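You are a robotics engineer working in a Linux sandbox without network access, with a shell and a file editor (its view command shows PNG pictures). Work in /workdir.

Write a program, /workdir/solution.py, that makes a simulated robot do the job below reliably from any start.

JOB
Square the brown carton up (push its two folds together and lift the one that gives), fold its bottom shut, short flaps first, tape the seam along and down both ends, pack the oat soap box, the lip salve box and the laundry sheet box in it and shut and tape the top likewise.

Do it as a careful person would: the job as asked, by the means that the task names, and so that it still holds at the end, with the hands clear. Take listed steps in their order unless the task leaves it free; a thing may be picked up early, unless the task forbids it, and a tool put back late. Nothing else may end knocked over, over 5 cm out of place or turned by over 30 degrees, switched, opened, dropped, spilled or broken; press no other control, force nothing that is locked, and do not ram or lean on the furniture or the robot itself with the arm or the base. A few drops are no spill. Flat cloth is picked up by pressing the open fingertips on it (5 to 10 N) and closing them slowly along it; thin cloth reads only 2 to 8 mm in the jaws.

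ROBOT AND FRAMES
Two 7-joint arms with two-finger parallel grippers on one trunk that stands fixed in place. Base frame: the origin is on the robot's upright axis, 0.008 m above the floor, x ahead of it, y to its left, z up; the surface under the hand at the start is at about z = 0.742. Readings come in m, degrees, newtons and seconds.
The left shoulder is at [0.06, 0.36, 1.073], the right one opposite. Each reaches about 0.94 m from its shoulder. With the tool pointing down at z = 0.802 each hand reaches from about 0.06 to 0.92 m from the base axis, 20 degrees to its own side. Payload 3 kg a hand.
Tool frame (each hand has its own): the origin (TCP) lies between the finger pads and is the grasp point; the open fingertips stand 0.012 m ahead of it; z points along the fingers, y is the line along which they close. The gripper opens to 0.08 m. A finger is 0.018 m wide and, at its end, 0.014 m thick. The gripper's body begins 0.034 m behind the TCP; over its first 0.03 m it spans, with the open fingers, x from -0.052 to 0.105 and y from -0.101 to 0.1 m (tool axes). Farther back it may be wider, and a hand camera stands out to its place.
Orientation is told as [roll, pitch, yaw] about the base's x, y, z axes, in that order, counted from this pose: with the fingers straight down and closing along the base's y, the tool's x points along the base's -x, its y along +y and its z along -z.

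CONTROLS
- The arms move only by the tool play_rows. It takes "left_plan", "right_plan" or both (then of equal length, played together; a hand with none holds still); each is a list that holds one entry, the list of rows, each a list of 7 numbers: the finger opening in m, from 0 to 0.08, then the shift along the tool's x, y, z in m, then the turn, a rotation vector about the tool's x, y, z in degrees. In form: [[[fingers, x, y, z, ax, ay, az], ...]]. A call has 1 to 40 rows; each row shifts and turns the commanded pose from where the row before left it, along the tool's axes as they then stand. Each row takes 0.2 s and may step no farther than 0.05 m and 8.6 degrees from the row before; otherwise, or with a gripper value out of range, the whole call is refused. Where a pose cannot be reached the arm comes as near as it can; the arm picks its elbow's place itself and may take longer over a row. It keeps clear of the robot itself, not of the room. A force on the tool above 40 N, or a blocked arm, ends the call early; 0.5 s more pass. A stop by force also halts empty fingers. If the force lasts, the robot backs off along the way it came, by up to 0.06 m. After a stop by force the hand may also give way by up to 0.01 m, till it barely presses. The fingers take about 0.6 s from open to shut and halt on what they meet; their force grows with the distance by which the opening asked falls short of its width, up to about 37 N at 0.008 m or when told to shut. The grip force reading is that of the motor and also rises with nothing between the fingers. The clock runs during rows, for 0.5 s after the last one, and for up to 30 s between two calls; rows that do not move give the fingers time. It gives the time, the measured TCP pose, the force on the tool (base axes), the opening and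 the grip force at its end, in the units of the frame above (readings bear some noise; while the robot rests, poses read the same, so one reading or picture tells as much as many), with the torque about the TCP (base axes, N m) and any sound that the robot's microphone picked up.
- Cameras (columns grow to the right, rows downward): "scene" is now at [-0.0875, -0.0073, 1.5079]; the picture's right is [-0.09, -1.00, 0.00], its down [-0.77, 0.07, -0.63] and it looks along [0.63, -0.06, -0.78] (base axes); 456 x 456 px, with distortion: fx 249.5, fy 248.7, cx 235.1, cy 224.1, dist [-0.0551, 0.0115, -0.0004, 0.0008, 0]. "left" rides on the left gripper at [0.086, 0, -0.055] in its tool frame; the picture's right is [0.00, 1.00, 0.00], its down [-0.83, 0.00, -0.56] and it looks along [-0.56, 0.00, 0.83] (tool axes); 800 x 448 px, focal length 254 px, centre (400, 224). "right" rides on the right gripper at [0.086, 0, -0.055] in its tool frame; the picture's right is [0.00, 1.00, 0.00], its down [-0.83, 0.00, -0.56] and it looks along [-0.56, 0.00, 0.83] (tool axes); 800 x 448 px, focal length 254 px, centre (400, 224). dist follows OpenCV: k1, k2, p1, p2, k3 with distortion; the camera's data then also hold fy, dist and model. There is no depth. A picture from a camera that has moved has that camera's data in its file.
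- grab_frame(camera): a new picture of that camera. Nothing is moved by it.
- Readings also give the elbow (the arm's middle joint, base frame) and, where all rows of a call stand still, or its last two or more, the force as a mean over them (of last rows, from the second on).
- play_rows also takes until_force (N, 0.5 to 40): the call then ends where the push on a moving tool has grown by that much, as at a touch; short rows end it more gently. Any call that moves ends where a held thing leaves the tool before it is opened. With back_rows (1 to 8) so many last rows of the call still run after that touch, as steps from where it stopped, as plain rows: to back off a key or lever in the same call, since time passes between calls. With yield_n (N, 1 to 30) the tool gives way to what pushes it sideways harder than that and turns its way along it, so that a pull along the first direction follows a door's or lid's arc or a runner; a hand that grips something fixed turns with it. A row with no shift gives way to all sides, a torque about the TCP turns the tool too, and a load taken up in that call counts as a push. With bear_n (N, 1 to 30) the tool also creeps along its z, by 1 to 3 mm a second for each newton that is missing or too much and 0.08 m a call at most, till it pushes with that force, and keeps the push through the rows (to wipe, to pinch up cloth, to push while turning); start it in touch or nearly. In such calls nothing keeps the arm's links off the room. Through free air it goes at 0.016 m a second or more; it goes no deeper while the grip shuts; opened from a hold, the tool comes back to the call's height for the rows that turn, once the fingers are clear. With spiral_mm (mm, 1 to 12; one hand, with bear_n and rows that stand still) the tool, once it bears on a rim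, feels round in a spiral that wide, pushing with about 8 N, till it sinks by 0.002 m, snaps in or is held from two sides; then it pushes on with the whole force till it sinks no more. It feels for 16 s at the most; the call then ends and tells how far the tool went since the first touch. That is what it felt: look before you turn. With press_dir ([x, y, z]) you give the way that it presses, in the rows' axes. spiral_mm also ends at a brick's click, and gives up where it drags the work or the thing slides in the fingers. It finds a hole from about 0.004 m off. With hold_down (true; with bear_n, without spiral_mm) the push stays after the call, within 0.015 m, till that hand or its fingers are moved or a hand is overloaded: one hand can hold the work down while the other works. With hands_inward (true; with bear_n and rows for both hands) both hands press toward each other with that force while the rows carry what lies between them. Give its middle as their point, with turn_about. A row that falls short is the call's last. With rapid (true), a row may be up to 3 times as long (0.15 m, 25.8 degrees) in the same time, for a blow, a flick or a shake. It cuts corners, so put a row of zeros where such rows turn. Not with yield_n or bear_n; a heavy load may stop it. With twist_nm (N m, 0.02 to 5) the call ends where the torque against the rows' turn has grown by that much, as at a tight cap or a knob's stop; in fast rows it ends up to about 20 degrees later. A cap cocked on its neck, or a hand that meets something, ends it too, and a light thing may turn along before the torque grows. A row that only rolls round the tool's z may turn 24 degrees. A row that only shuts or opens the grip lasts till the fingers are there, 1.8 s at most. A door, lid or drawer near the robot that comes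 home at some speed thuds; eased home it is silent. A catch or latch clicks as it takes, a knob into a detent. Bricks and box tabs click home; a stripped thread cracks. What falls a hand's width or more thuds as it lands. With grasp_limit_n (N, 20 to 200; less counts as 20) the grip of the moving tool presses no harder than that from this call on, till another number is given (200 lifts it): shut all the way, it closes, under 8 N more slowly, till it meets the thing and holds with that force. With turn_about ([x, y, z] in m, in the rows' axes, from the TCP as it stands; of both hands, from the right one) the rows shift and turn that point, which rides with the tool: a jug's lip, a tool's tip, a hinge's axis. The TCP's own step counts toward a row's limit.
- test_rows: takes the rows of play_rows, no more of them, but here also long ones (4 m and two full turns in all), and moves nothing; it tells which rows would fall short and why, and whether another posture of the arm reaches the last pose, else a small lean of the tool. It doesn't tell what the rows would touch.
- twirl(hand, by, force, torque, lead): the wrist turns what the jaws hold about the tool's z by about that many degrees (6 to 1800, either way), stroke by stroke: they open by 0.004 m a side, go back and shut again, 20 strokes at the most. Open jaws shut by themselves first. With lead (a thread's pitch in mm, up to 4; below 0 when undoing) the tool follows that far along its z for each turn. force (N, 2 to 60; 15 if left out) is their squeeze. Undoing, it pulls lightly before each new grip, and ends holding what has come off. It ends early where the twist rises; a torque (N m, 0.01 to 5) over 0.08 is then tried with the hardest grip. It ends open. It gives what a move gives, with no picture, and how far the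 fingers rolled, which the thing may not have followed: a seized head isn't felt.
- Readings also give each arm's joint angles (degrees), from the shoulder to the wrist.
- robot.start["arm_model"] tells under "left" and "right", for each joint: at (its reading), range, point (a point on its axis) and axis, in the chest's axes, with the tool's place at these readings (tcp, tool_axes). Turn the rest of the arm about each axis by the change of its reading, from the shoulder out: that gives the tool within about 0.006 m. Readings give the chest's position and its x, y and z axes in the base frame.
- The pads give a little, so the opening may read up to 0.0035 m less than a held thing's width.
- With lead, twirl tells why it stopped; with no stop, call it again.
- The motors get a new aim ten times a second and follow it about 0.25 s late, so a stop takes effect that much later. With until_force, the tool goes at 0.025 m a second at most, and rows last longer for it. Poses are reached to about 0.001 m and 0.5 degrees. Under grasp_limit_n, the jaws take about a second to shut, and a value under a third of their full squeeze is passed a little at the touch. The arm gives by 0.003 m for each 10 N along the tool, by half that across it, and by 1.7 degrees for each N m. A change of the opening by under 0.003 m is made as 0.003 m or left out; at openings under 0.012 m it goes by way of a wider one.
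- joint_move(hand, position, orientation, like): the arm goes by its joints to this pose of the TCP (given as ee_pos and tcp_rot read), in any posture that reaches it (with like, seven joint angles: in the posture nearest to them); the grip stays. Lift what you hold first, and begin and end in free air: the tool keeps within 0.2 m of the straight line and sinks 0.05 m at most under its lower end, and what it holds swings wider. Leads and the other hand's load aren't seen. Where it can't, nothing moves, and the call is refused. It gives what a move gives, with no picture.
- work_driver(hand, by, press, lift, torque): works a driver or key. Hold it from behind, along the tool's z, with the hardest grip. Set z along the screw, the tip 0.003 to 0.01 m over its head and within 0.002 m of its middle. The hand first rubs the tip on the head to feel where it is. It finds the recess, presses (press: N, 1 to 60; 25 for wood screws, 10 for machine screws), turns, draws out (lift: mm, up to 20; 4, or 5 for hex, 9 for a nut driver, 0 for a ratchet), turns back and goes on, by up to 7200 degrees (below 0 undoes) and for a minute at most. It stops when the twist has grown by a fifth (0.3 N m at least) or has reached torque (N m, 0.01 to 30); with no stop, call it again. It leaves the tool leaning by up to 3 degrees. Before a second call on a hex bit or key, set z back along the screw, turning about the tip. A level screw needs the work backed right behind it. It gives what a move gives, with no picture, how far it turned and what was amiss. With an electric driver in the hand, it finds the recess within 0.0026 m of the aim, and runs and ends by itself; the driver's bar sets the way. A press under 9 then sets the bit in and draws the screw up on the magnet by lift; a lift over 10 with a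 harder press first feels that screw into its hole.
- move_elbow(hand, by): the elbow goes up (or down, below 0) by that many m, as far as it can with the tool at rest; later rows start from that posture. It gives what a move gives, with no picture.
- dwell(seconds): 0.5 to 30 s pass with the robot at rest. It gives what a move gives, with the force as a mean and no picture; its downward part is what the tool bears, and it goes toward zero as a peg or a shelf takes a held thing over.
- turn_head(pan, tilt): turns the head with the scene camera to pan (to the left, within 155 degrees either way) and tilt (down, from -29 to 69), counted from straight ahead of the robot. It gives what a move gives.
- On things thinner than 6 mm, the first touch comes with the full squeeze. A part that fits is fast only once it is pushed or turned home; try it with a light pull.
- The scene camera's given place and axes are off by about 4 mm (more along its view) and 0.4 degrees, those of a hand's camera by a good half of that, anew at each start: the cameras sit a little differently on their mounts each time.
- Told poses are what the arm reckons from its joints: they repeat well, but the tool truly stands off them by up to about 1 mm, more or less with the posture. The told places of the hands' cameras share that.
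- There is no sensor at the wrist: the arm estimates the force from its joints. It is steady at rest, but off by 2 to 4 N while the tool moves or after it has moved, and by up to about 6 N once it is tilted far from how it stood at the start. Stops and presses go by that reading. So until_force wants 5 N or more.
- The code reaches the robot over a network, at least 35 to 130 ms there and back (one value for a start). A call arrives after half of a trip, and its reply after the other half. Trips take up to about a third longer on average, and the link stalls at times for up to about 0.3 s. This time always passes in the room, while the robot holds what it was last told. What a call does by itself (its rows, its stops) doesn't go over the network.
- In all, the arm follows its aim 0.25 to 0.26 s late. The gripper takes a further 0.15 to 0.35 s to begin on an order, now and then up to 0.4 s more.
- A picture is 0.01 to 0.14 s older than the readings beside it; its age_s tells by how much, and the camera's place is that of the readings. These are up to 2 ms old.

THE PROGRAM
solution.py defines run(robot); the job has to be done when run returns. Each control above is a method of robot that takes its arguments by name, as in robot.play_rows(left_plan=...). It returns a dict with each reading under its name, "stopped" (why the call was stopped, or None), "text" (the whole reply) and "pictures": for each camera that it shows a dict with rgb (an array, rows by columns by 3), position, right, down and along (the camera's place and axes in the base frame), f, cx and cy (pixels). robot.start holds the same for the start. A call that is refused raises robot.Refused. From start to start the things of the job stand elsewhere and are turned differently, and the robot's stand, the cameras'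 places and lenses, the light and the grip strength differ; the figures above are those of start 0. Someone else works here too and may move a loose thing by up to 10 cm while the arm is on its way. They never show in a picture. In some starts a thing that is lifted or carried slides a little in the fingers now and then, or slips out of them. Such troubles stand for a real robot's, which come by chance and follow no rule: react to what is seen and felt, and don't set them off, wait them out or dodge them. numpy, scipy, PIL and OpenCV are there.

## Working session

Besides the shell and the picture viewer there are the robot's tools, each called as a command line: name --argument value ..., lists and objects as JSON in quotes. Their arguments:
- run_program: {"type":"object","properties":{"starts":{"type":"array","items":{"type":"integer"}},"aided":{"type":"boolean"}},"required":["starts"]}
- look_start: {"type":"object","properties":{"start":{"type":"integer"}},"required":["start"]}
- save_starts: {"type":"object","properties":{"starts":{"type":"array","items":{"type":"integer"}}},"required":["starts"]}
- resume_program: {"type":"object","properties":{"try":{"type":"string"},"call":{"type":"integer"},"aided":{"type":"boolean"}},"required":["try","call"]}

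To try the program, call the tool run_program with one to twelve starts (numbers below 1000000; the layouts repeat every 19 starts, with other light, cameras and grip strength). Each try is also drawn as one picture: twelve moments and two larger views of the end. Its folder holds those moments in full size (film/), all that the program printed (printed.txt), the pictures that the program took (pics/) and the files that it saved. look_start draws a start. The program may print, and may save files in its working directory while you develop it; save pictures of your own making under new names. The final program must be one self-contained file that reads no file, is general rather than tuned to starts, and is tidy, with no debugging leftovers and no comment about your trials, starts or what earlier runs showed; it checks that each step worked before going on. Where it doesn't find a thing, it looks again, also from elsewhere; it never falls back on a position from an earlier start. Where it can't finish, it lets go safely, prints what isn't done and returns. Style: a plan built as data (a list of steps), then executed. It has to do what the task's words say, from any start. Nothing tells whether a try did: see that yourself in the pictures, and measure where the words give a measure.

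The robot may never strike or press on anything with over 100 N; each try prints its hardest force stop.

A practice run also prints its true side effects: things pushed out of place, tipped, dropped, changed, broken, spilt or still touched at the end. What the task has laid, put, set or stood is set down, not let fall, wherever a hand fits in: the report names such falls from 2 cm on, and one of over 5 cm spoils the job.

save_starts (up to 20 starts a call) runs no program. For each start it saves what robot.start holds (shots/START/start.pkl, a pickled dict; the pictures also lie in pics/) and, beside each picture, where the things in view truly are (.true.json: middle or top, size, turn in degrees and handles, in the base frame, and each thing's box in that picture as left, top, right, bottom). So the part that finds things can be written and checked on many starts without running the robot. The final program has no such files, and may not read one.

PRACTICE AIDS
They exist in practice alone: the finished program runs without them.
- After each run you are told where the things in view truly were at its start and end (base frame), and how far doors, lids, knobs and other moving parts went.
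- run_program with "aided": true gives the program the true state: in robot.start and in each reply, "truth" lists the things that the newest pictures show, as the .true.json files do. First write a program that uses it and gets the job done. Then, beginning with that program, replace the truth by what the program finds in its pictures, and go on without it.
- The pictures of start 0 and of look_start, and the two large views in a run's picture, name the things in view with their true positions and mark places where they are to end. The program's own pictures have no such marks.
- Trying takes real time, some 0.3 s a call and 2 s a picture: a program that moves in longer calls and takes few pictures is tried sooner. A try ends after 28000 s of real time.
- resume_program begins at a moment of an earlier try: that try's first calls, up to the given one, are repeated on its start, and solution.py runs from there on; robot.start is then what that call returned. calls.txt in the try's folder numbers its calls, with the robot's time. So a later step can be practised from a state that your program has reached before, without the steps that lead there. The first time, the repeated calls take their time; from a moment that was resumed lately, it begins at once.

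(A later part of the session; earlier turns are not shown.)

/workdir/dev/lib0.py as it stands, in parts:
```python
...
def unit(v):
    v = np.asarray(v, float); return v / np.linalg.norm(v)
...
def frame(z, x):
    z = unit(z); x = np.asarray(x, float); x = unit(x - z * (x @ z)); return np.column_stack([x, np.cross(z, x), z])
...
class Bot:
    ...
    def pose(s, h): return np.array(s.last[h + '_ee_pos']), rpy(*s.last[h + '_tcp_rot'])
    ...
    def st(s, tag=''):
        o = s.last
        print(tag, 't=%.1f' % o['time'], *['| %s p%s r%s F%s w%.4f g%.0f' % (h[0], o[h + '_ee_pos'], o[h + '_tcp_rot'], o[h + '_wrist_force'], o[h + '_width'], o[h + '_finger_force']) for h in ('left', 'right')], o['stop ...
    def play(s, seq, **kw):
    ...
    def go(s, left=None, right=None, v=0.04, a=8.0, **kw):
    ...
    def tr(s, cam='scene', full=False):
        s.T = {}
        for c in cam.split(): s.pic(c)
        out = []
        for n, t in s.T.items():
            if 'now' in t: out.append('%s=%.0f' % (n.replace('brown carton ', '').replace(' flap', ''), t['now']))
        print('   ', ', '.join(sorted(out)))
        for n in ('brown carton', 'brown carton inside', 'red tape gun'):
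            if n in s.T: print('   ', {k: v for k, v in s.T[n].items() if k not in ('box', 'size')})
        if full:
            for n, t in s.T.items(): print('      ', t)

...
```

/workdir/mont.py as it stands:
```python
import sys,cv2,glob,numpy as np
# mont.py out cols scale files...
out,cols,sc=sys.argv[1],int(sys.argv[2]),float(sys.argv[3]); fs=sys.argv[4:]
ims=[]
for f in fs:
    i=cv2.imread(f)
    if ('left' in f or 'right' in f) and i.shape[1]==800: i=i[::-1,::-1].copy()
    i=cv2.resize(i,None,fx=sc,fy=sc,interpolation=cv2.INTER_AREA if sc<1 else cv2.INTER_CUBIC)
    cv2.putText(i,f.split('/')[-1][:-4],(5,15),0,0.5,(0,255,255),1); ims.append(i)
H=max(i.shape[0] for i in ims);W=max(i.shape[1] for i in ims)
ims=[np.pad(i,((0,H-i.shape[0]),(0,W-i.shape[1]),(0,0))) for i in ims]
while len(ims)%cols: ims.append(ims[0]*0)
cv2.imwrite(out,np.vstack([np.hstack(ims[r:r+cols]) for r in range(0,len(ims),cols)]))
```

run_program --starts '[0]' --aided true

```text
start 0: the program ran to its end; ended at 34 s after 26 calls; force stops 0; side effects: tape gun is still touched; picture: runs/003_start0/film.png
truly, at the start (base frame, m): brown carton middle [0.635, -0.165, 0.744], turned -86.0 degrees; oat soap box middle [0.562, 0.257, 0.762], turned -156.0 degrees; brown carton inside top [0.59, -0.168, 0.821], turned -86.0 degrees; lip salve box middle [0.592, 0.178, 0.757], turned -165.0 degrees; laundry sheet box middle [0.619, 0.103, 0.761], turned -158.0 degrees; brown carton back wall middle [0.646, -0.314, 0.753], turned to 178.0 degrees (shut 90.0, open 0.0); brown carton back bottom flap middle [0.558, -0.321, 0.753], turned to 0.0 degrees (shut 90.0, open 0.0); toiletries tray middle [0.59, 0.182, 0.747], turned -160.0 degrees; brown carton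 back top flap middle [0.735, -0.307, 0.753], turned to 0.0 degrees (shut 90.0, open 0.0); brown carton left wall middle [0.632, -0.13, 0.751], turned to 2.0 degrees (shut 90.0, open 0.0); brown carton front bottom flap middle [0.546, -0.171, 0.744], turned to 0.0 degrees (shut 90.0, open 0.0); brown carton left bottom flap middle [0.548, -0.136, 0.751], turned to 0.0 degrees (shut 90.0, open 0.0); brown carton front top flap middle [0.724, -0.158, 0.744], turned to 0.0 degrees (shut 90.0, open 0.0); brown carton left top flap middle [0.717, -0.123, 0.751], turned to 0.0 degrees (shut 90.0, open 0.0); carton leaflet middle [1.0, -0.207, 0.875], turned -89.0 degrees; red tape gun middle [0.753, -0.576, 0.771], turned 2.0 degrees
truly, at the end (base frame, m): brown carton middle [0.63, -0.332, 0.744], turned -107.0 degrees; oat soap box middle [0.562, 0.257, 0.762], turned -156.0 degrees; brown carton inside top [0.588, -0.319, 0.821], turned -107.0 degrees; lip salve box middle [0.592, 0.178, 0.757], turned -165.0 degrees; laundry sheet box middle [0.619, 0.103, 0.761], turned -158.0 degrees; red tape gun middle [0.589, -0.181, 0.829], turned 0.0 degrees; brown carton left bottom flap middle [0.559, -0.274, 0.751], turned to 0.0 degrees (shut 90.0, open 0.0); brown carton front bottom flap middle [0.545, -0.306, 0.744], turned to 0.0 degrees (shut 90.0, open 0.0); brown carton left wall middle [0.641, -0.298, 0.751], turned to 2.0 degrees (shut 90.0, open 0.0); brown carton back bottom flap middle [0.502, -0.45, 0.753], turned to -0.0 degrees (shut 90.0, open 0.0); brown carton left top flap middle [0.722, -0.323, 0.751], turned to 0.0 degrees (shut 90.0, open 0.0); brown carton front top flap middle [0.715, -0.358, 0.744], turned to 0.0 degrees (shut 90.0, open 0.0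); brown carton right bottom flap middle [0.496, -0.484, 0.747], turned to 0.0 degrees (shut 90.0, open 0.0); brown carton back wall middle [0.587, -0.475, 0.753], turned to 178.0 degrees (shut 90.0, open 0.0); toiletries tray middle [0.59, 0.182, 0.747], turned -160.0 degrees; brown carton back top flap middle [0.672, -0.501, 0.753], turned to 0.5 degrees (shut 90.0, open 0.0)
truly, parts that move: brown carton back wall turns from 90 (shut) to 0 (open) degrees: 178 at the start, 178 to 178 on the way, 178 at the end; brown carton back bottom flap turns from 90 (shut) to 0 (open) degrees: 0 at the start, 0 to 0 on the way, -0 at the end; brown carton back top flap turns from 90 (shut) to 0 (open) degrees: 0 at the start, 0 to 0.5 on the way, 0.5 at the end; brown carton left wall turns from 90 (shut) to 0 (open) degrees: 2 at the start, 2 to 2 on the way, 2 at the end; brown carton front bottom flap turns from 90 (shut) to 0 (open) degrees: 0 at the start, 0 to 0 on the way, 0 at the end; brown carton left bottom flap turns from 90 (shut) to 0 (open) degrees: 0 at the start, 0 to 0 on the way, 0 at the end; brown carton front top flap turns from 90 (shut) to 0 (open) degrees: 0 at the start, 0 to 0 on the way, 0 at the end; brown carton left top flap turns from 90 (shut) to 0 (open) degrees: 0 at the start, 0 to 0 on the way, 0 at the end
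-0.1, 0.0, 5.8] F[-4.4, -0.9, 4.6] w0.0220 g38 
 t=8.1 | l p[0.5416, 0.2171, 1.0266] r[0.0, 0.0, 0.0] F[0.5, 0.8, 2.3] w0.0800 g0 | r p[0.6591, -0.5964, 0.9714] r[-0.1, 0.7, 5.9] F[-0.9, -1.3, -6.6] w0.0220 g37 
 t=9.7 | l p[0.5414, 0.2172, 1.0267] r[0.0, 0.0, 0.0] F[0.3, 0.6, 2.2] w0.0800 g0 | r p[0.659, -0.596, 0.972] r[0.0, 0.2, 5.9] F[-0.6, 0.0, -6.4] w0.0220 g36 
[-0.21, 0.48, -0.06]
    back bottom=0, back top=0, back wall=178, left bottom=0, right bottom=-0, right top=-0, right wall=2
    {'name': 'brown carton', 'centre': [0.635, -0.165, 0.744], 'yaw': -86.0, 'tilt': 0, 'foot_top_z': [0.742, 0.746]}
    {'name': 'brown carton inside', 'top': [0.59, -0.168, 0.821], 'yaw': -86.0}
    {'name': 'red tape gun', 'centre': [0.731, -0.571, 0.91], 'yaw': 6.0, 'tilt': 40, 'foot_top_z': [0.789, 1.03], 'handles': [[0.661, -0.596, 0.969]]}
 t=12.5 | l p[0.5413, 0.2172, 1.0267] r[0.0, 0.0, 0.0] F[1.7, 0.7, 1.6] w0.0800 g0 | r p[0.5005, -0.1984, 0.8717] r[-0.9, -0.2, 90.1] F[0.2, -1.4, -3.4] w0.0220 g37 
    back bottom=-0, back top=0, back wall=178, front bottom=0, front top=0, left bottom=0, left top=0, left wall=2
    {'name': 'brown carton', 'centre': [0.635, -0.165, 0.744], 'yaw': -86.0, 'tilt': 0, 'foot_top_z': [0.742, 0.746]}
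    {'name': 'brown carton inside', 'top': [0.59, -0.168, 0.821], 'yaw': -86.0}
    {'name': 'red tape gun', 'centre': [0.484, -0.111, 0.83], 'yaw': 90.0, 'tilt': 25, 'foot_top_z': [0.738, 0.921], 'handles': [[0.5, -0.196, 0.869]]}
 t=15.2 | l p[0.54, 0.0296, 0.9366] r[-8.4, 33.8, -4.4] F[1.0, 0.1, 0.6] w0.0800 g0 | r p[0.5006, -0.1988, 0.8715] r[-0.8, -0.2, 90.1] F[-1.9, -1.3, -2.9] w0.0220 g37 
 t=16.6 | l p[0.5399, -0.005, 1.0565] r[-5.0, 34.1, -2.8] F[1.7, -1.0, 0.3] w0.0800 g0 | r p[0.5006, -0.1987, 0.8714] r[-0.7, -0.2, 90.1] F[-1.1, -0.8, -1.4] w0.0220 g37 
 t=22.4 | l p[0.5001, 0.0822, 0.9187] r[-0.1, -49.5, -90.1] F[-0.1, 1.3, -0.6] w0.0800 g0 | r p[0.5006, -0.1988, 0.8714] r[-0.7, -0.1, 90.1] F[-1.2, 0.1, -2.7] w0.0220 g37 
 t=24.2 | l p[0.4699, 0.0607, 0.9168] r[0.3, -47.6, -44.9] F[1.4, 2.8, 0.6] w0.0800 g0 | r p[0.5006, -0.1988, 0.8714] r[-0.7, -0.1, 90.1] F[-0.1, -1.1, -2.4] w0.0220 g37 
 t=27.9 | l p[0.5367, 0.0636, 0.9168] r[0.0, -47.9, -138.0] F[1.5, -0.6, 0.7] w0.0800 g0 | r p[0.5004, -0.1986, 0.8715] r[-0.8, 0.0, 90.1] F[-1.2, 0.0, -3.1] w0.0220 g37 
 t=34.3 | l p[0.5, -0.0283, 0.9703] r[-0.4, -62.2, -89.5] F[2.7, 2.3, -1.3] w0.0800 g0 | r p[0.5006, -0.1989, 0.8709] r[0.1, 0.1, 0.1] F[-1.0, -0.4, -4.6] w0.0220 g37
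```

```bash
cd /workdir; D=$(ls -d runs/* | tail -1); head -c 1500 $D/printed.txt; python3 mont.py m.png 2 1 $(ls $D/pics/*t.png | grep -v 000_ | sed '3,4d')
```

```text
TEXT ['right hand out of reach, approached as far as the arm can: row 9 (row 9: the arm is stretched; short by 0.004 m and 0.0 degrees)']
SHORT right 0.039040170787719285
 t=2.7 | l p[0.5417, 0.2168, 1.027] r[0.0, 0.0, 0.0] F[1.4, 0.0, 1.6] w0.0800 g0 | r p[0.7585, -0.547, 0.9167] r[-0.1, 21.9, 0.2] F[1.2, 1.1, -0.6] w0.0800 g0 
 t=4.9 | l p[0.5413, 0.218, 1.0271] r[0.0, 0.0, 0.0] F[0.5, -0.6, 1.0] w0.0800 g0 | r p[0.6593, -0.5956, 0.7719] r[-0.1, -0.1, 5.9] F[-1.0, 0.3, -1.4] w0.0800 g0 
 t=6.5 | l p[0.5413, 0.2173, 1.0267] r[0.0, 0.0, 0.0] F[0.7, 0.4, 0.8] w0.0800 g0 | r p[0.6591, -0.596, 0.7715] r[-0.1, 0.0, 5.8] F[-4.4, -0.9, 4.6] w0.0220 g38 
 t=8.1 | l p[0.5416, 0.2171, 1.0266] r[0.0, 0.0, 0.0] F[0.5, 0.8, 2.3] w0.0800 g0 | r p[0.6591, -0.5964, 0.9714] r[-0.1, 0.7, 5.9] F[-0.9, -1.3, -6.6] w0.0220 g37 
 t=9.7 | l p[0.5414, 0.2172, 1.0267] r[0.0, 0.0, 0.0] F[0.3, 0.6, 2.2] w0.0800 g0 | r p[0.659, -0.596, 0.972] r[0.0, 0.2, 5.9] F[-0.6, 0.0, -6.4] w0.0220 g36 
[-0.21, 0.48, -0.06]
    back bottom=0, back top=0, back wall=178, left bottom=0, right bottom=-0, right top=-0, right wall=2
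    {'name': 'brown carton', 'centre': [0.635, -0.165, 0.744], 'yaw': -86.0, 'tilt': 0, 'foot_top_z': [0.742, 0.746]}
    {'name': 'brown carton inside', 'top': [0.59, -0.168, 0.821], 'yaw': -86.0}
    {'name': 'red tape gun', 'centre': [0.731, -0.571, 0.91], 'yaw': 6.0, 'tilt': 40, 'foot_top_z': [0.789, 1.03], 'handles': [[0.661, -0.596, 0.969]]}
 t=12.5 | l p[0.5413, 0.2172, 1.0267] r[0.0, 
```

View /workdir/m.png

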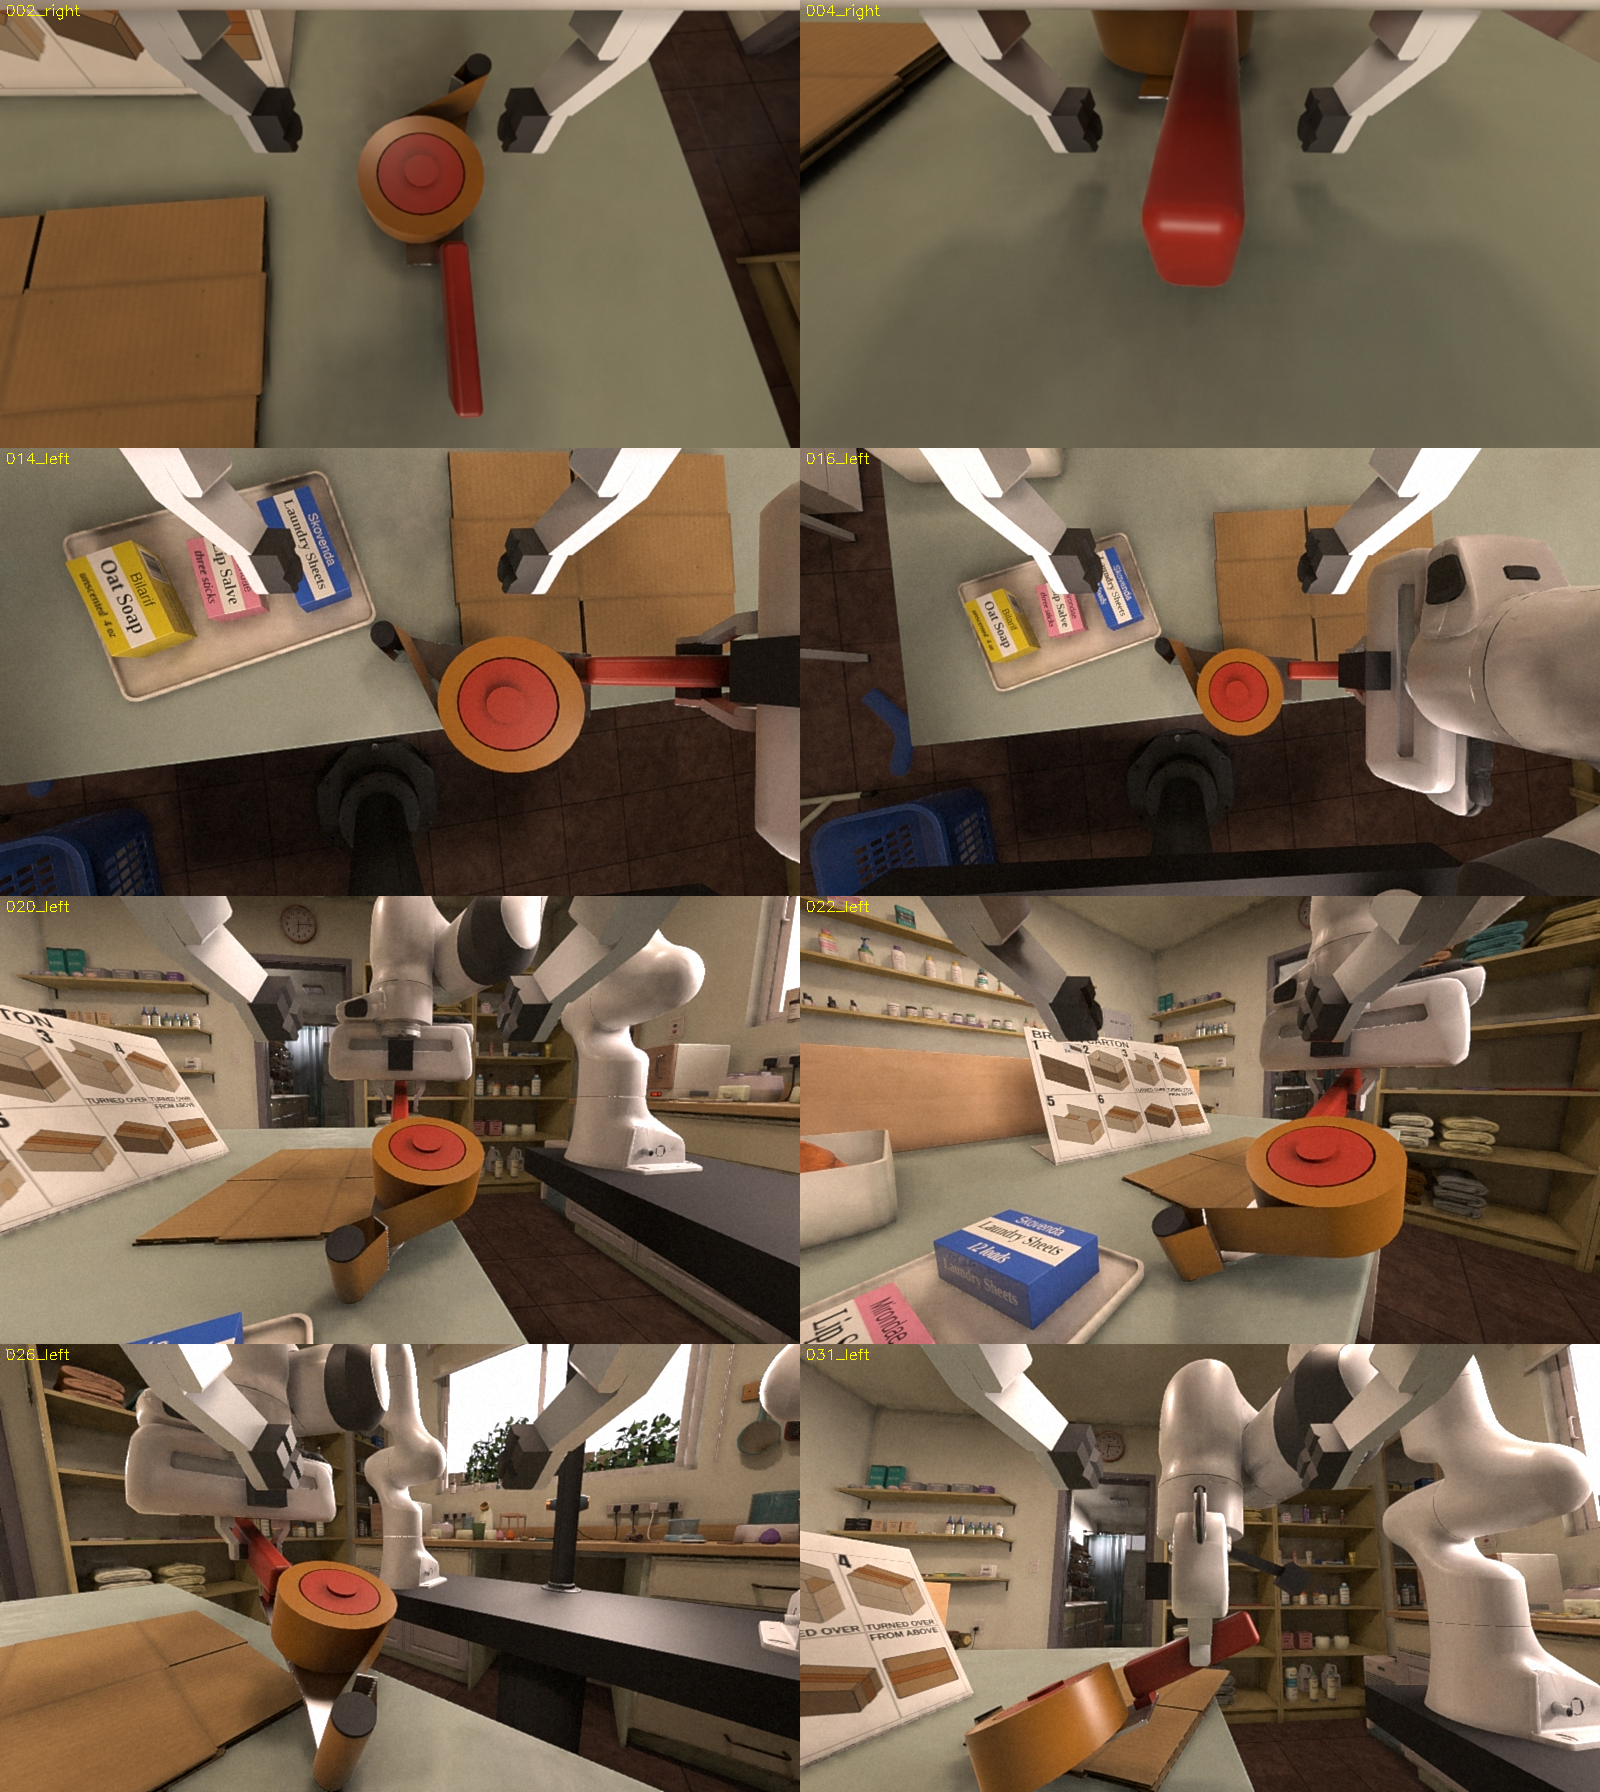

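```bash
cd /workdir; cat > dev/vis.py <<'E'
import numpy as np, cv2, json
def load(f):
    c=json.load(open(f[:-4]+'.json')); c={k:(np.array(v) if isinstance(v,list) else v) for k,v in c.items()}
    c['rgb']=cv2.imread(f)[:,:,::-1].copy(); return c
def proj(c,P):
    d=np.asarray(P,float)-c['position']; z=d@c['along']; x=d@c['right']/z; y=d@c['down']/z
    if 'dist' in c:
        k1,k2,p1,p2,k3=c['dist']; r=x*x+y*y; g=1+r*(k1+r*(k2+r*k3))
        x,y=x*g+2*p1*x*y+p2*(r+2*x*x),y*g+p1*(r+2*y*y)+2*p2*x*y
    return np.stack([c['cx']+c['f']*x,c['cy']+c.get('fy',c['f'])*y],-1)
def ray(c,u,v):
    d=c['along']+c['right']*(u-c['cx'])/c['f']+c['down']*(v-c['cy'])/c.get('fy',c['f']); return d/np.linalg.norm(d)
def rect(c,o,ex,ey,xr,yr,res,grid=0.01):
    xs=np.arange(xr[0],xr[1],res); ys=np.arange(yr[1],yr[0],-res)
    X,Y=np.meshgrid(xs,ys); P=np.asarray(o)+X[...,None]*np.asarray(ex)+Y[...,None]*np.asarray(ey)
    uv=(proj(c,P)-0.5).astype(np.float32)
    im=cv2.remap(c['rgb'][:,:,::-1],uv[...,0],uv[...,1],cv2.INTER_CUBIC).copy()
    if grid:
        ov=im.copy()
        for k in range(int(np.ceil(xr[0]/grid)),int(xr[1]/grid)+1):
            u=int((k*grid-xr[0])/res); cv2.line(ov,(u,0),(u,len(ys)),(255,255,0),1)
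            if k%2==0: cv2.putText(im,str(round(k*grid*1000)),(u,12),0,0.4,(0,255,255),1);cv2.putText(ov,str(round(k*grid*1000)),(u,12),0,0.4,(0,255,255),1)
        for k in range(int(np.ceil(yr[0]/grid)),int(yr[1]/grid)+1):
            v=int((yr[1]-k*grid)/res); cv2.line(ov,(0,v),(len(xs),v),(255,255,0),1)
            if k%2==0: cv2.putText(im,str(round(k*grid*1000)),(0,v),0,0.4,(0,255,255),1);cv2.putText(ov,str(round(k*grid*1000)),(0,v),0,0.4,(0,255,255),1)
        im=cv2.addWeighted(im,0.8,ov,0.2,0)
    return im
E
python3 - <<'E'
import sys;sys.path.insert(0,'dev')
from vis import *
c=load('runs/003_start0/pics/002_right.png')
a=np.radians(2); ex=[np.cos(a),np.sin(a),0]; ey=[-np.sin(a),np.cos(a),0]
i1=rect(c,[0.66,-0.597,0.796],ex,ey,(-0.08,0.28),(-0.05,0.10),0.00025)
i2=rect(c,[0.66,-0.597,0.745],ex,ey,(-0.08,0.28),(-0.05,0.10),0.00025)
c=load('runs/003_start0/pics/031_left.png')
i3=rect(c,[0.5006,-0.1989,0.8709],[-1,0,0],[0,0,1],(-0.18,0.18),(-0.03,0.27),0.0005)
c=load('runs/003_start0/pics/020_left.png')
i4=rect(c,[0.5006,-0.1989+0.02,0.8714],[-1,0,0],[0,0,1],(-0.18,0.18),(-0.03,0.27),0.0005)
cv2.imwrite('m.png',np.vstack([i1[:,:1440],i2[:,:1440],np.hstack([i3,i4])[:,:1440]]))
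E
```

```text
(no output)
```

View /workdir/m.png

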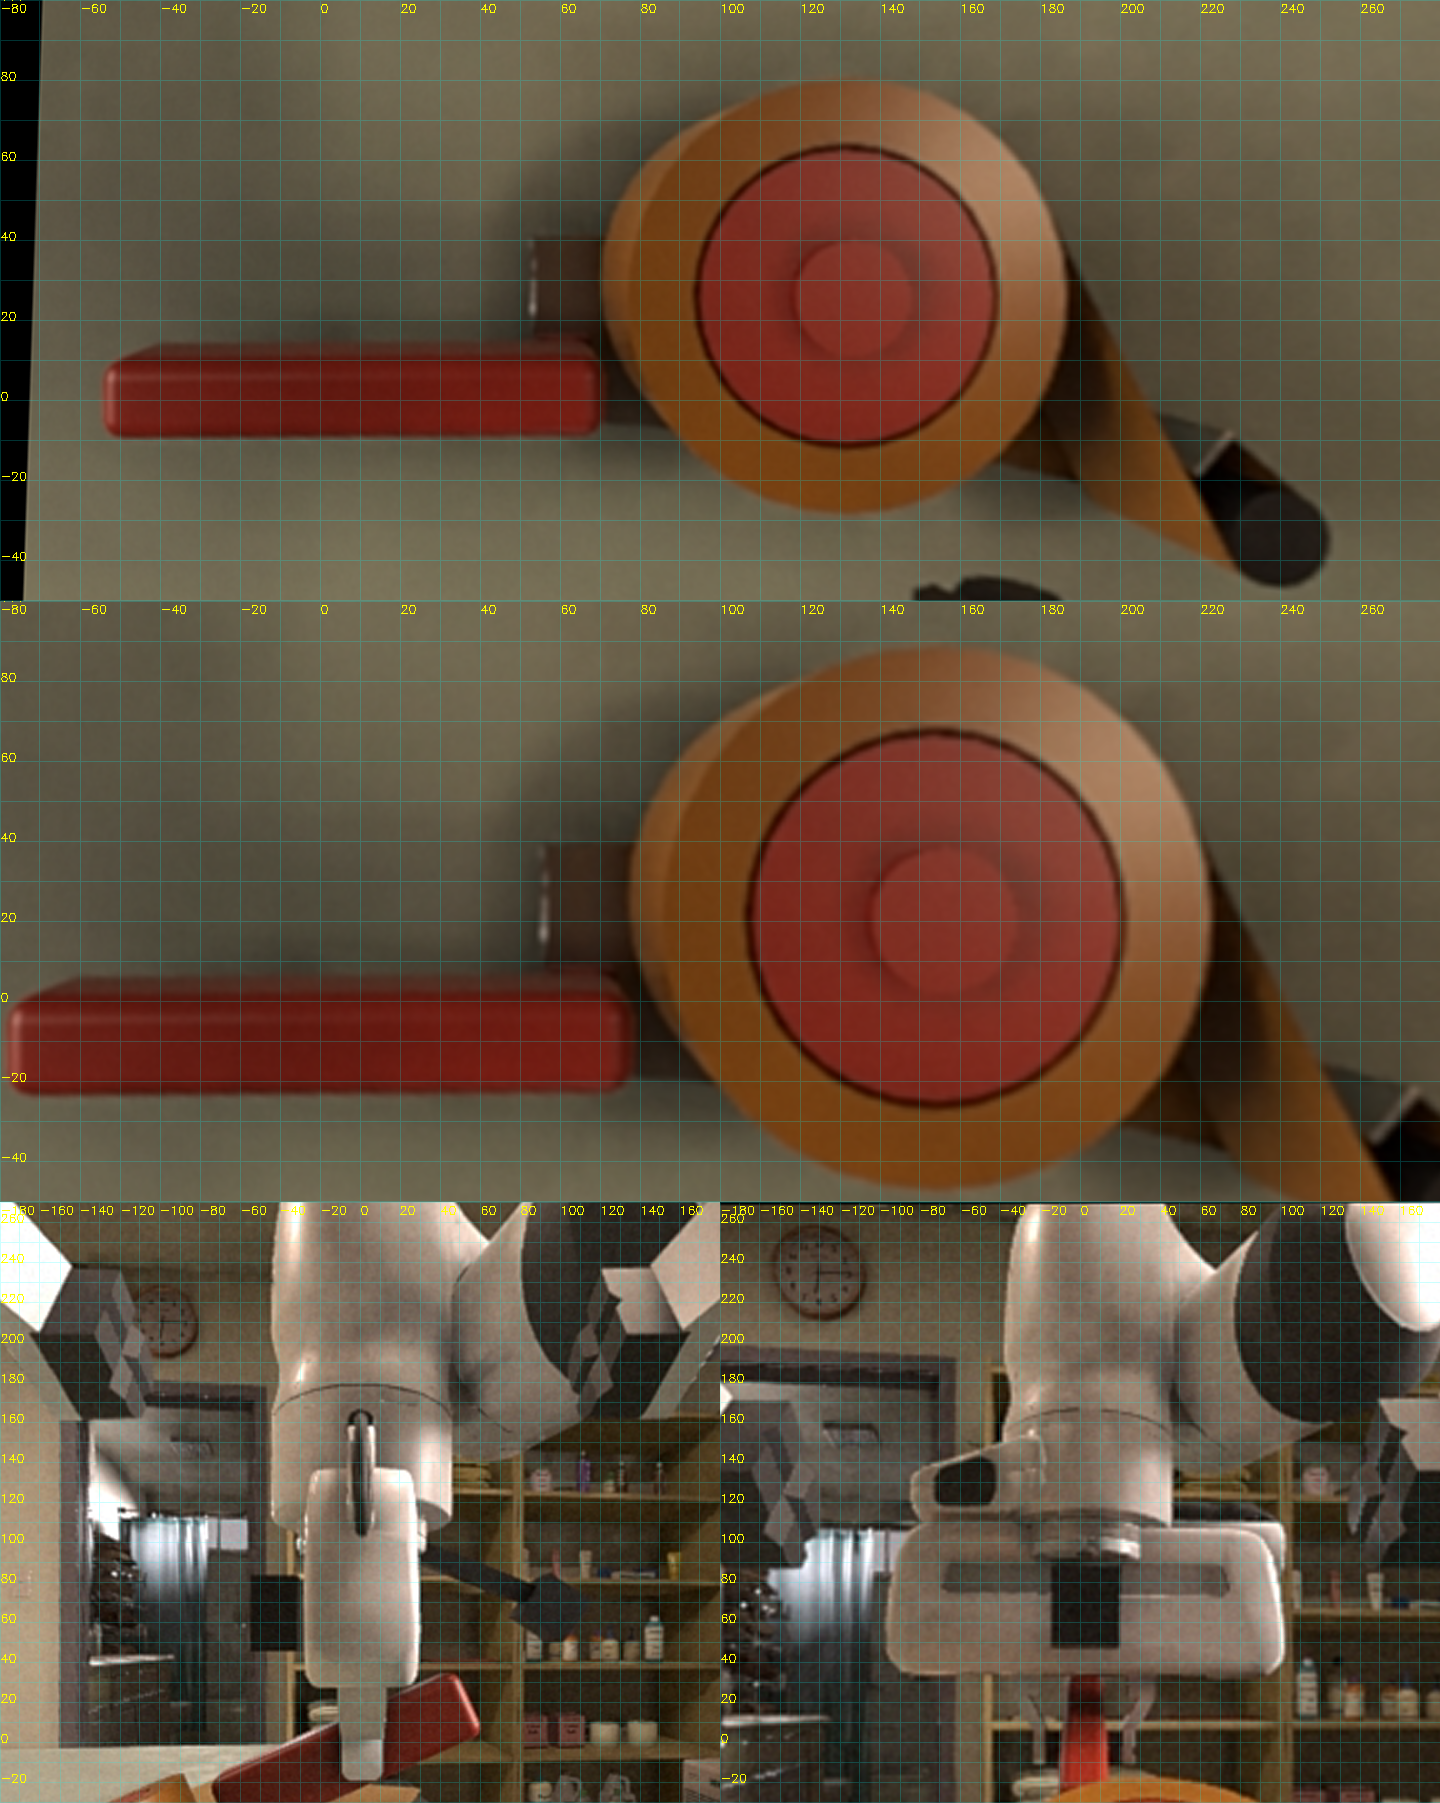

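```bash
cd /workdir; python3 - <<'E'
s=open('dev/lib0.py').read()
s=s.replace("""        for n in ('brown carton', 'brown carton inside', 'red tape gun'):
            if n in s.T: print('   ', {k: v for k, v in s.T[n].items() if k not in ('box', 'size')})""","""        for n in ('brown carton', 'red tape gun'):
            if n in s.T: print('   ', n, [v for k, v in s.T[n].items() if k not in ('box', 'size', 'name')])""")
s=s.replace("o['stopped'] or '')","(o['stopped'] or '')[:30])")
open('dev/lib0.py','w').write(s)
E
cat > dev/e3.py <<'E'
def run(robot):
    b = Bot(robot)
    C=np.array(b.T['brown carton back wall']['pivot']); c=np.array(b.T['brown carton']['centre']); zt=0.742
    u=unit((C-c)*[1,1,0]); c[2]=zt; A=c-0.11*u; B=c+0.11*u; v=np.cross(Z,u)
    print(u,v)
    t=np.radians(20)
    RL=frame(-Z*np.cos(t)+u*np.sin(t),-u); RR=frame(-Z,u)
    tipL=np.array([-0.009,0,0.012]); tipR=np.array([-0.009,0,0.012])
    L=lambda p:(p-RL@tipL,RL); Rr=lambda p:(p-RR@tipR,RR)
    hl=0.018*np.sin(t)+0.001
    b.go(left=[L(A-0.012*u+0.1*Z),L(A-0.012*u+0.02*Z)],right=[Rr(B+0.162*u+0.1*Z),Rr(B+0.162*u+0.02*Z)]); b.st()
    b.go(left=L(A-0.012*u+hl*Z),right=Rr(B+0.162*u+0.002*Z),v=0.005); b.st()
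    b.go(left=L(A+0.0*u+hl*Z),v=0.005); b.st()
    b.go(right=Rr(B+0.13*u+0.002*Z),v=0.002,until_force=10); b.st(); b.tr('right left')
    p=b.pose('right')[0]+RR@tipR; r=(p-B)@u; print('r',r)
    B2=B+(r-0.149)*u
    for t0,t1 in((0,20),(20,45),(45,70),(70,90)):
        b.go(right=[Rr(B2+0.149*(u*np.cos(a)+Z*np.sin(a))-0.003*u*min(1,a/0.3)+Z*(0.002-0.008*np.sin(a))) for a in np.radians(np.arange(t0,t1,2.5)+2.5)]); b.st(t1); b.tr()
    b.go(right=(b.cmd['right'][0]+0.03*u,),v=0.005); b.st(); b.tr()
    b.go(right=(b.cmd['right'][0]+0.05*u+0.03*Z,),v=0.01); b.st(); b.tr()
    robot.dwell(seconds=10); b.tr()
E
cat dev/lib0.py dev/e3.py > solution.py
cat > last.sh <<'E'
#!/bin/bash
# last.sh pattern cols scale : montage of last run
D=$(ls -d runs/* | tail -1)
python3 mont.py m.png ${2:-3} ${3:-1} $(ls $D/pics/*${1}*.png | grep -v 000_)
E
chmod +x last.sh
python3 - <<'E'
s=open('mont.py').read()
s=s.replace("    i=cv2.resize(i,None","    if 'scene' in f and i.shape[1]==456 and 'FULL' not in os.environ: i=cv2.resize(i[90:258,120:420],None,fx=8/3,fy=8/3,interpolation=cv2.INTER_CUBIC)\n    i=cv2.resize(i,None").replace("import sys","import os,sys")
open('mont.py','w').write(s)
E
```

```text
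(no output)
```

run_program --starts '[0]' --aided true

```text
start 0: the program ran to its end; ended at 34 s after 20 calls; force stops 0; side effects: care carton left is still touched; picture: runs/004_start0/film.png
truly, at the start (base frame, m): brown carton middle [0.635, -0.165, 0.744], turned -86.0 degrees; oat soap box middle [0.562, 0.257, 0.762], turned -156.0 degrees; brown carton inside top [0.59, -0.168, 0.821], turned -86.0 degrees; lip salve box middle [0.592, 0.178, 0.757], turned -165.0 degrees; laundry sheet box middle [0.619, 0.103, 0.761], turned -158.0 degrees; brown carton back wall middle [0.646, -0.314, 0.753], turned to 178.0 degrees (shut 90.0, open 0.0); brown carton back bottom flap middle [0.558, -0.321, 0.753], turned to 0.0 degrees (shut 90.0, open 0.0); toiletries tray middle [0.59, 0.182, 0.747], turned -160.0 degrees; brown carton back top flap middle [0.735, -0.307, 0.753], turned to 0.0 degrees (shut 90.0, open 0.0); brown carton left wall middle [0.632, -0.13, 0.751], turned to 2.0 degrees (shut 90.0, open 0.0); brown carton front bottom flap middle [0.546, -0.171, 0.744], turned to 0.0 degrees (shut 90.0, open 0.0); brown carton left bottom flap middle [0.548, -0.136, 0.751], turned to 0.0 degrees (shut 90.0, open 0.0); brown carton front top flap middle [0.724, -0.158, 0.744], turned to 0.0 degrees (shut 90.0, open 0.0); brown carton left top flap middle [0.717, -0.123, 0.751], turned to 0.0 degrees (shut 90.0, open 0.0); carton leaflet middle [1.0, -0.207, 0.875], turned -89.0 degrees; red tape gun middle [0.753, -0.576, 0.771], turned 2.0 degrees
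truly, at the end (base frame, m): brown carton middle [0.634, -0.155, 0.744], turned -86.0 degrees; oat soap box middle [0.562, 0.257, 0.762], turned -156.0 degrees; brown carton inside top [0.59, -0.158, 0.821], turned -86.0 degrees; lip salve box middle [0.592, 0.178, 0.757], turned -165.0 degrees; laundry sheet box middle [0.619, 0.103, 0.761], turned -158.0 degrees; brown carton left wall middle [0.632, -0.12, 0.751], turned to 2.0 degrees (shut 90.0, open 0.0); brown carton left top flap middle [0.717, -0.114, 0.751], turned to 0.0 degrees (shut 90.0, open 0.0); brown carton left bottom flap middle [0.547, -0.126, 0.751], turned to 0.0 degrees (shut 90.0, open 0.0); brown carton front top flap middle [0.723, -0.148, 0.744], turned to 0.0 degrees (shut 90.0, open 0.0); brown carton front bottom flap middle [0.546, -0.161, 0.744], turned to 0.0 degrees (shut 90.0, open 0.0); brown carton back wall middle [0.645, -0.304, 0.753], turned to 178.0 degrees (shut 90.0, open 0.0); brown carton right wall middle [0.648, -0.34, 0.747], turned to 2.0 degrees (shut 90.0, open 0.0); brown carton right top flap middle [0.733, -0.333, 0.747], turned to -0.0 degrees (shut 90.0, open 0.0); brown carton right bottom flap middle [0.563, -0.346, 0.747], turned to -0.0 degrees (shut 90.0, open 0.0); brown carton back top flap middle [0.734, -0.298, 0.753], turned to 0.0 degrees (shut 90.0, open 0.0); brown carton back bottom flap middle [0.557, -0.311, 0.753], turned to 0.0 degrees (shut 90.0, open 0.0)
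truly, parts that move: brown carton back wall turns from 90 (shut) to 0 (open) degrees: 178 at the start, 178 to 178 on the way, 178 at the end; brown carton back bottom flap turns from 90 (shut) to 0 (open) degrees: 0 at the start, 0 to 0 on the way, 0 at the end; brown carton back top flap turns from 90 (shut) to 0 (open) degrees: 0 at the start, 0 to 0 on the way, 0 at the end; brown carton left wall turns from 90 (shut) to 0 (open) degrees: 2 at the start, 2 to 2 on the way, 2 at the end; brown carton front bottom flap turns from 90 (shut) to 0 (open) degrees: 0 at the start, 0 to 0 on the way, 0 at the end; brown carton left bottom flap turns from 90 (shut) to 0 (open) degrees: 0 at the start, 0 to 0 on the way, 0 at the end; brown carton front top flap turns from 90 (shut) to 0 (open) degrees: 0 at the start, 0 to 0 on the way, 0 at the end; brown carton left top flap turns from 90 (shut) to 0 (open) degrees: 0 at the start, 0 to 0 on the way, 0 at the end
4117, 0.8026] r[0.1, 0.1, 94.5] F[0.1, -0.4, -2.5] w0.0800 g0 
    back bottom=0, back top=0, back wall=178, front bottom=0, front top=0, left bottom=0, left top=0, left wall=2, right bottom=-0, right top=-0, right wall=2
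    brown carton [[0.634, -0.154, 0.744], -86.0, 0, [0.742, 0.746]]
45 t=14.5 | l p[0.6262, -0.0403, 0.7606] r[0.0, -19.0, -85.6] F[0.5, 0.6, 1.6] w0.0800 g0 | r p[0.6519, -0.3774, 0.8548] r[0.1, 0.1, 94.5] F[-0.8, -1.3, -3.1] w0.0800 g0 
    back bottom=0, back top=0, back wall=178, front bottom=0, front top=0, left bottom=0, left top=0, left wall=2, right bottom=-0, right top=-0, right wall=2
    brown carton [[0.634, -0.154, 0.744], -86.0, 0, [0.742, 0.746]]
70 t=17.2 | l p[0.6262, -0.0403, 0.7606] r[0.0, -19.0, -85.6] F[0.4, 0.8, 1.5] w0.0800 g0 | r p[0.6472, -0.323, 0.8876] r[0.1, 0.1, 94.5] F[0.1, -1.4, -2.4] w0.0800 g0 
    back bottom=0, back top=0, back wall=178, front bottom=0, front top=0, left bottom=0, left top=0, left wall=2, right bottom=-0, right top=-0, right wall=2
    brown carton [[0.634, -0.154, 0.744], -86.0, 0, [0.742, 0.746]]
90 t=19.4 | l p[0.6262, -0.0403, 0.7605] r[0.0, -19.0, -85.6] F[0.5, 0.6, 1.3] w0.0800 g0 | r p[0.6436, -0.2719, 0.8967] r[0.1, 0.1, 94.5] F[-1.2, -0.9, -0.5] w0.0800 g0 
    back bottom=0, back top=0, back wall=178, front bottom=0, front top=0, left bottom=0, left top=0, left wall=2, right bottom=-0, right top=-0, right wall=2
    brown carton [[0.634, -0.155, 0.744], -86.0, 0, [0.742, 0.746]]
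 t=21.3 | l p[0.6262, -0.0403, 0.7605] r[0.0, -19.0, -85.6] F[0.2, 1.1, 1.5] w0.0800 g0 | r p[0.6461, -0.3024, 0.8961] r[0.1, 0.0, 94.4] F[-2.5, 1.3, -0.3] w0.0800 g0 
    back bottom=0, back top=0, back wall=178, front bottom=0, front top=0, left bottom=0, left top=0, left wall=2, right bottom=-0, right top=-0, right wall=2
    brown carton [[0.634, -0.155, 0.744], -86.0, 0, [0.742, 0.746]]
 t=23.1 | l p[0.6262, -0.0405, 0.7605] r[-0.1, -19.0, -85.6] F[0.5, 0.9, 1.0] w0.0800 g0 | r p[0.6499, -0.3516, 0.9263] r[0.1, 0.0, 94.5] F[-1.9, 0.1, -2.7] w0.0800 g0 
    back bottom=0, back top=0, back wall=178, front bottom=0, front top=0, left bottom=0, left top=0, left wall=2, right bottom=-0, right top=-0, right wall=2
    brown carton [[0.634, -0.155, 0.744], -86.0, 0, [0.742, 0.746]]
    back bottom=0, back top=0, back wall=178, front bottom=0, front top=0, left bottom=0, left top=0, left wall=2, right bottom=-0, right top=-0, right wall=2
    brown carton [[0.634, -0.155, 0.744], -86.0, 0, [0.742, 0.746]]
```

```bash
cd /workdir; D=$(ls -d runs/* | tail -1); grep -v "tape gun" $D/printed.txt | head -c 2600 ; ./last.sh "" 3 0.6
```

```text
[ 0.077 -0.997  0.   ] [ 0.997  0.077 -0.   ]
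 t=3.5 | l p[0.6243, -0.0305, 0.769] r[-0.1, -19.8, -85.6] F[2.3, -1.2, 0.0] w0.0800 g0 | r p[0.6569, -0.4451, 0.7736] r[0.2, 0.0, 94.5] F[-1.7, 0.7, -0.4] w0.0800 g0 
 t=4.9 | l p[0.6252, -0.0304, 0.7601] r[0.1, -18.9, -85.4] F[-1.8, -0.9, 6.0] w0.0800 g0 | r p[0.6561, -0.4448, 0.7558] r[0.1, 0.0, 94.5] F[-0.1, -1.2, -2.1] w0.0800 g0 
 t=6.1 | l p[0.6265, -0.0422, 0.7593] r[-0.1, -18.9, -86.0] F[2.5, 2.7, 6.0] w0.0800 g0 | r p[0.6563, -0.4448, 0.7561] r[0.1, 0.1, 94.5] F[0.1, -1.2, -2.1] w0.0800 g0 
STOP stopped in row 14 (right hand): the force on the tool changed by as much as was asked; the commanded pose now 
 t=9.5 | l p[0.6261, -0.0404, 0.7607] r[0.0, -18.9, -85.7] F[-0.1, 1.1, 2.1] w0.0800 g0 | r p[0.6545, -0.423, 0.757] r[0.1, 0.1, 94.5] F[-0.2, -1.7, -1.3] w0.0800 g0 stopped in row 14 (right hand)
    back bottom=0, back top=0, back wall=178, front bottom=0, front top=0, left bottom=0, left top=0, left wall=2, right bottom=-0, right top=-0, right wall=2
    brown carton [[0.634, -0.154, 0.744], -86.0, 0, [0.742, 0.746]]
r 0.13973552581091772
20 t=11.9 | l p[0.6262, -0.0403, 0.7607] r[0.0, -19.0, -85.6] F[0.7, 0.5, 1.4] w0.0800 g0 | r p[0.654, -0.4117, 0.8026] r[0.1, 0.1, 94.5] F[0.1, -0.4, -2.5] w0.0800 g0 
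    back bottom=0, back top=0, back wall=178, front bottom=0, front top=0, left bottom=0, left top=0, left wall=2, right bottom=-0, right top=-0, right wall=2
    brown carton [[0.634, -0.154, 0.744], -86.0, 0, [0.742, 0.746]]
45 t=14.5 | l p[0.6262, -0.0403, 0.7606] r[0.0, -19.0, -85.6] F[0.5, 0.6, 1.6] w0.0800 g0 | r p[0.6519, -0.3774, 0.8548] r[0.1, 0.1, 94.5] F[-0.8, -1.3, -3.1] w0.0800 g0 
    back bottom=0, back top=0, back wall=178, front bottom=0, front top=0, left bottom=0, left top=0, left wall=2, right bottom=-0, right top=-0, right wall=2
    brown carton [[0.634, -0.154, 0.744], -86.0, 0, [0.742, 0.746]]
70 t=17.2 | l p[0.6262, -0.0403, 0.7606] r[0.0, -19.0, -85.6] F[0.4, 0.8, 1.5] w0.0800 g0 | r p[0.6472, -0.323, 0.8876] r[0.1, 0.1, 94.5] F[0.1, -1.4, -2.4] w0.0800 g0 
    back bottom=0, back top=0, back wall=178, front bottom=0, front top=0, left bottom=0, left top=0, left wall=2, right bottom=-0, right top=-0, right wall=2
    brown carton [[0.634, -0.154, 0.744], -86.0, 0, [0.742, 0.746]]
90 t=19.4 | l p[0.6262, -0.0403, 0.7605] r[0.0, -19.0, -85.6] F[0.5, 0.6, 1.3] w0.0800 g0 | r p[0.6436, -0.2719, 0.8967] r[0.1, 0.1, 94.5] F[-1.2, -0.9, -0.5] w0.0800 g0 
    back bottom=0, back top=0, back wall=178, front bottom=0, front top=0, left bottom=0, left top=0, left wall=2, right bott
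```

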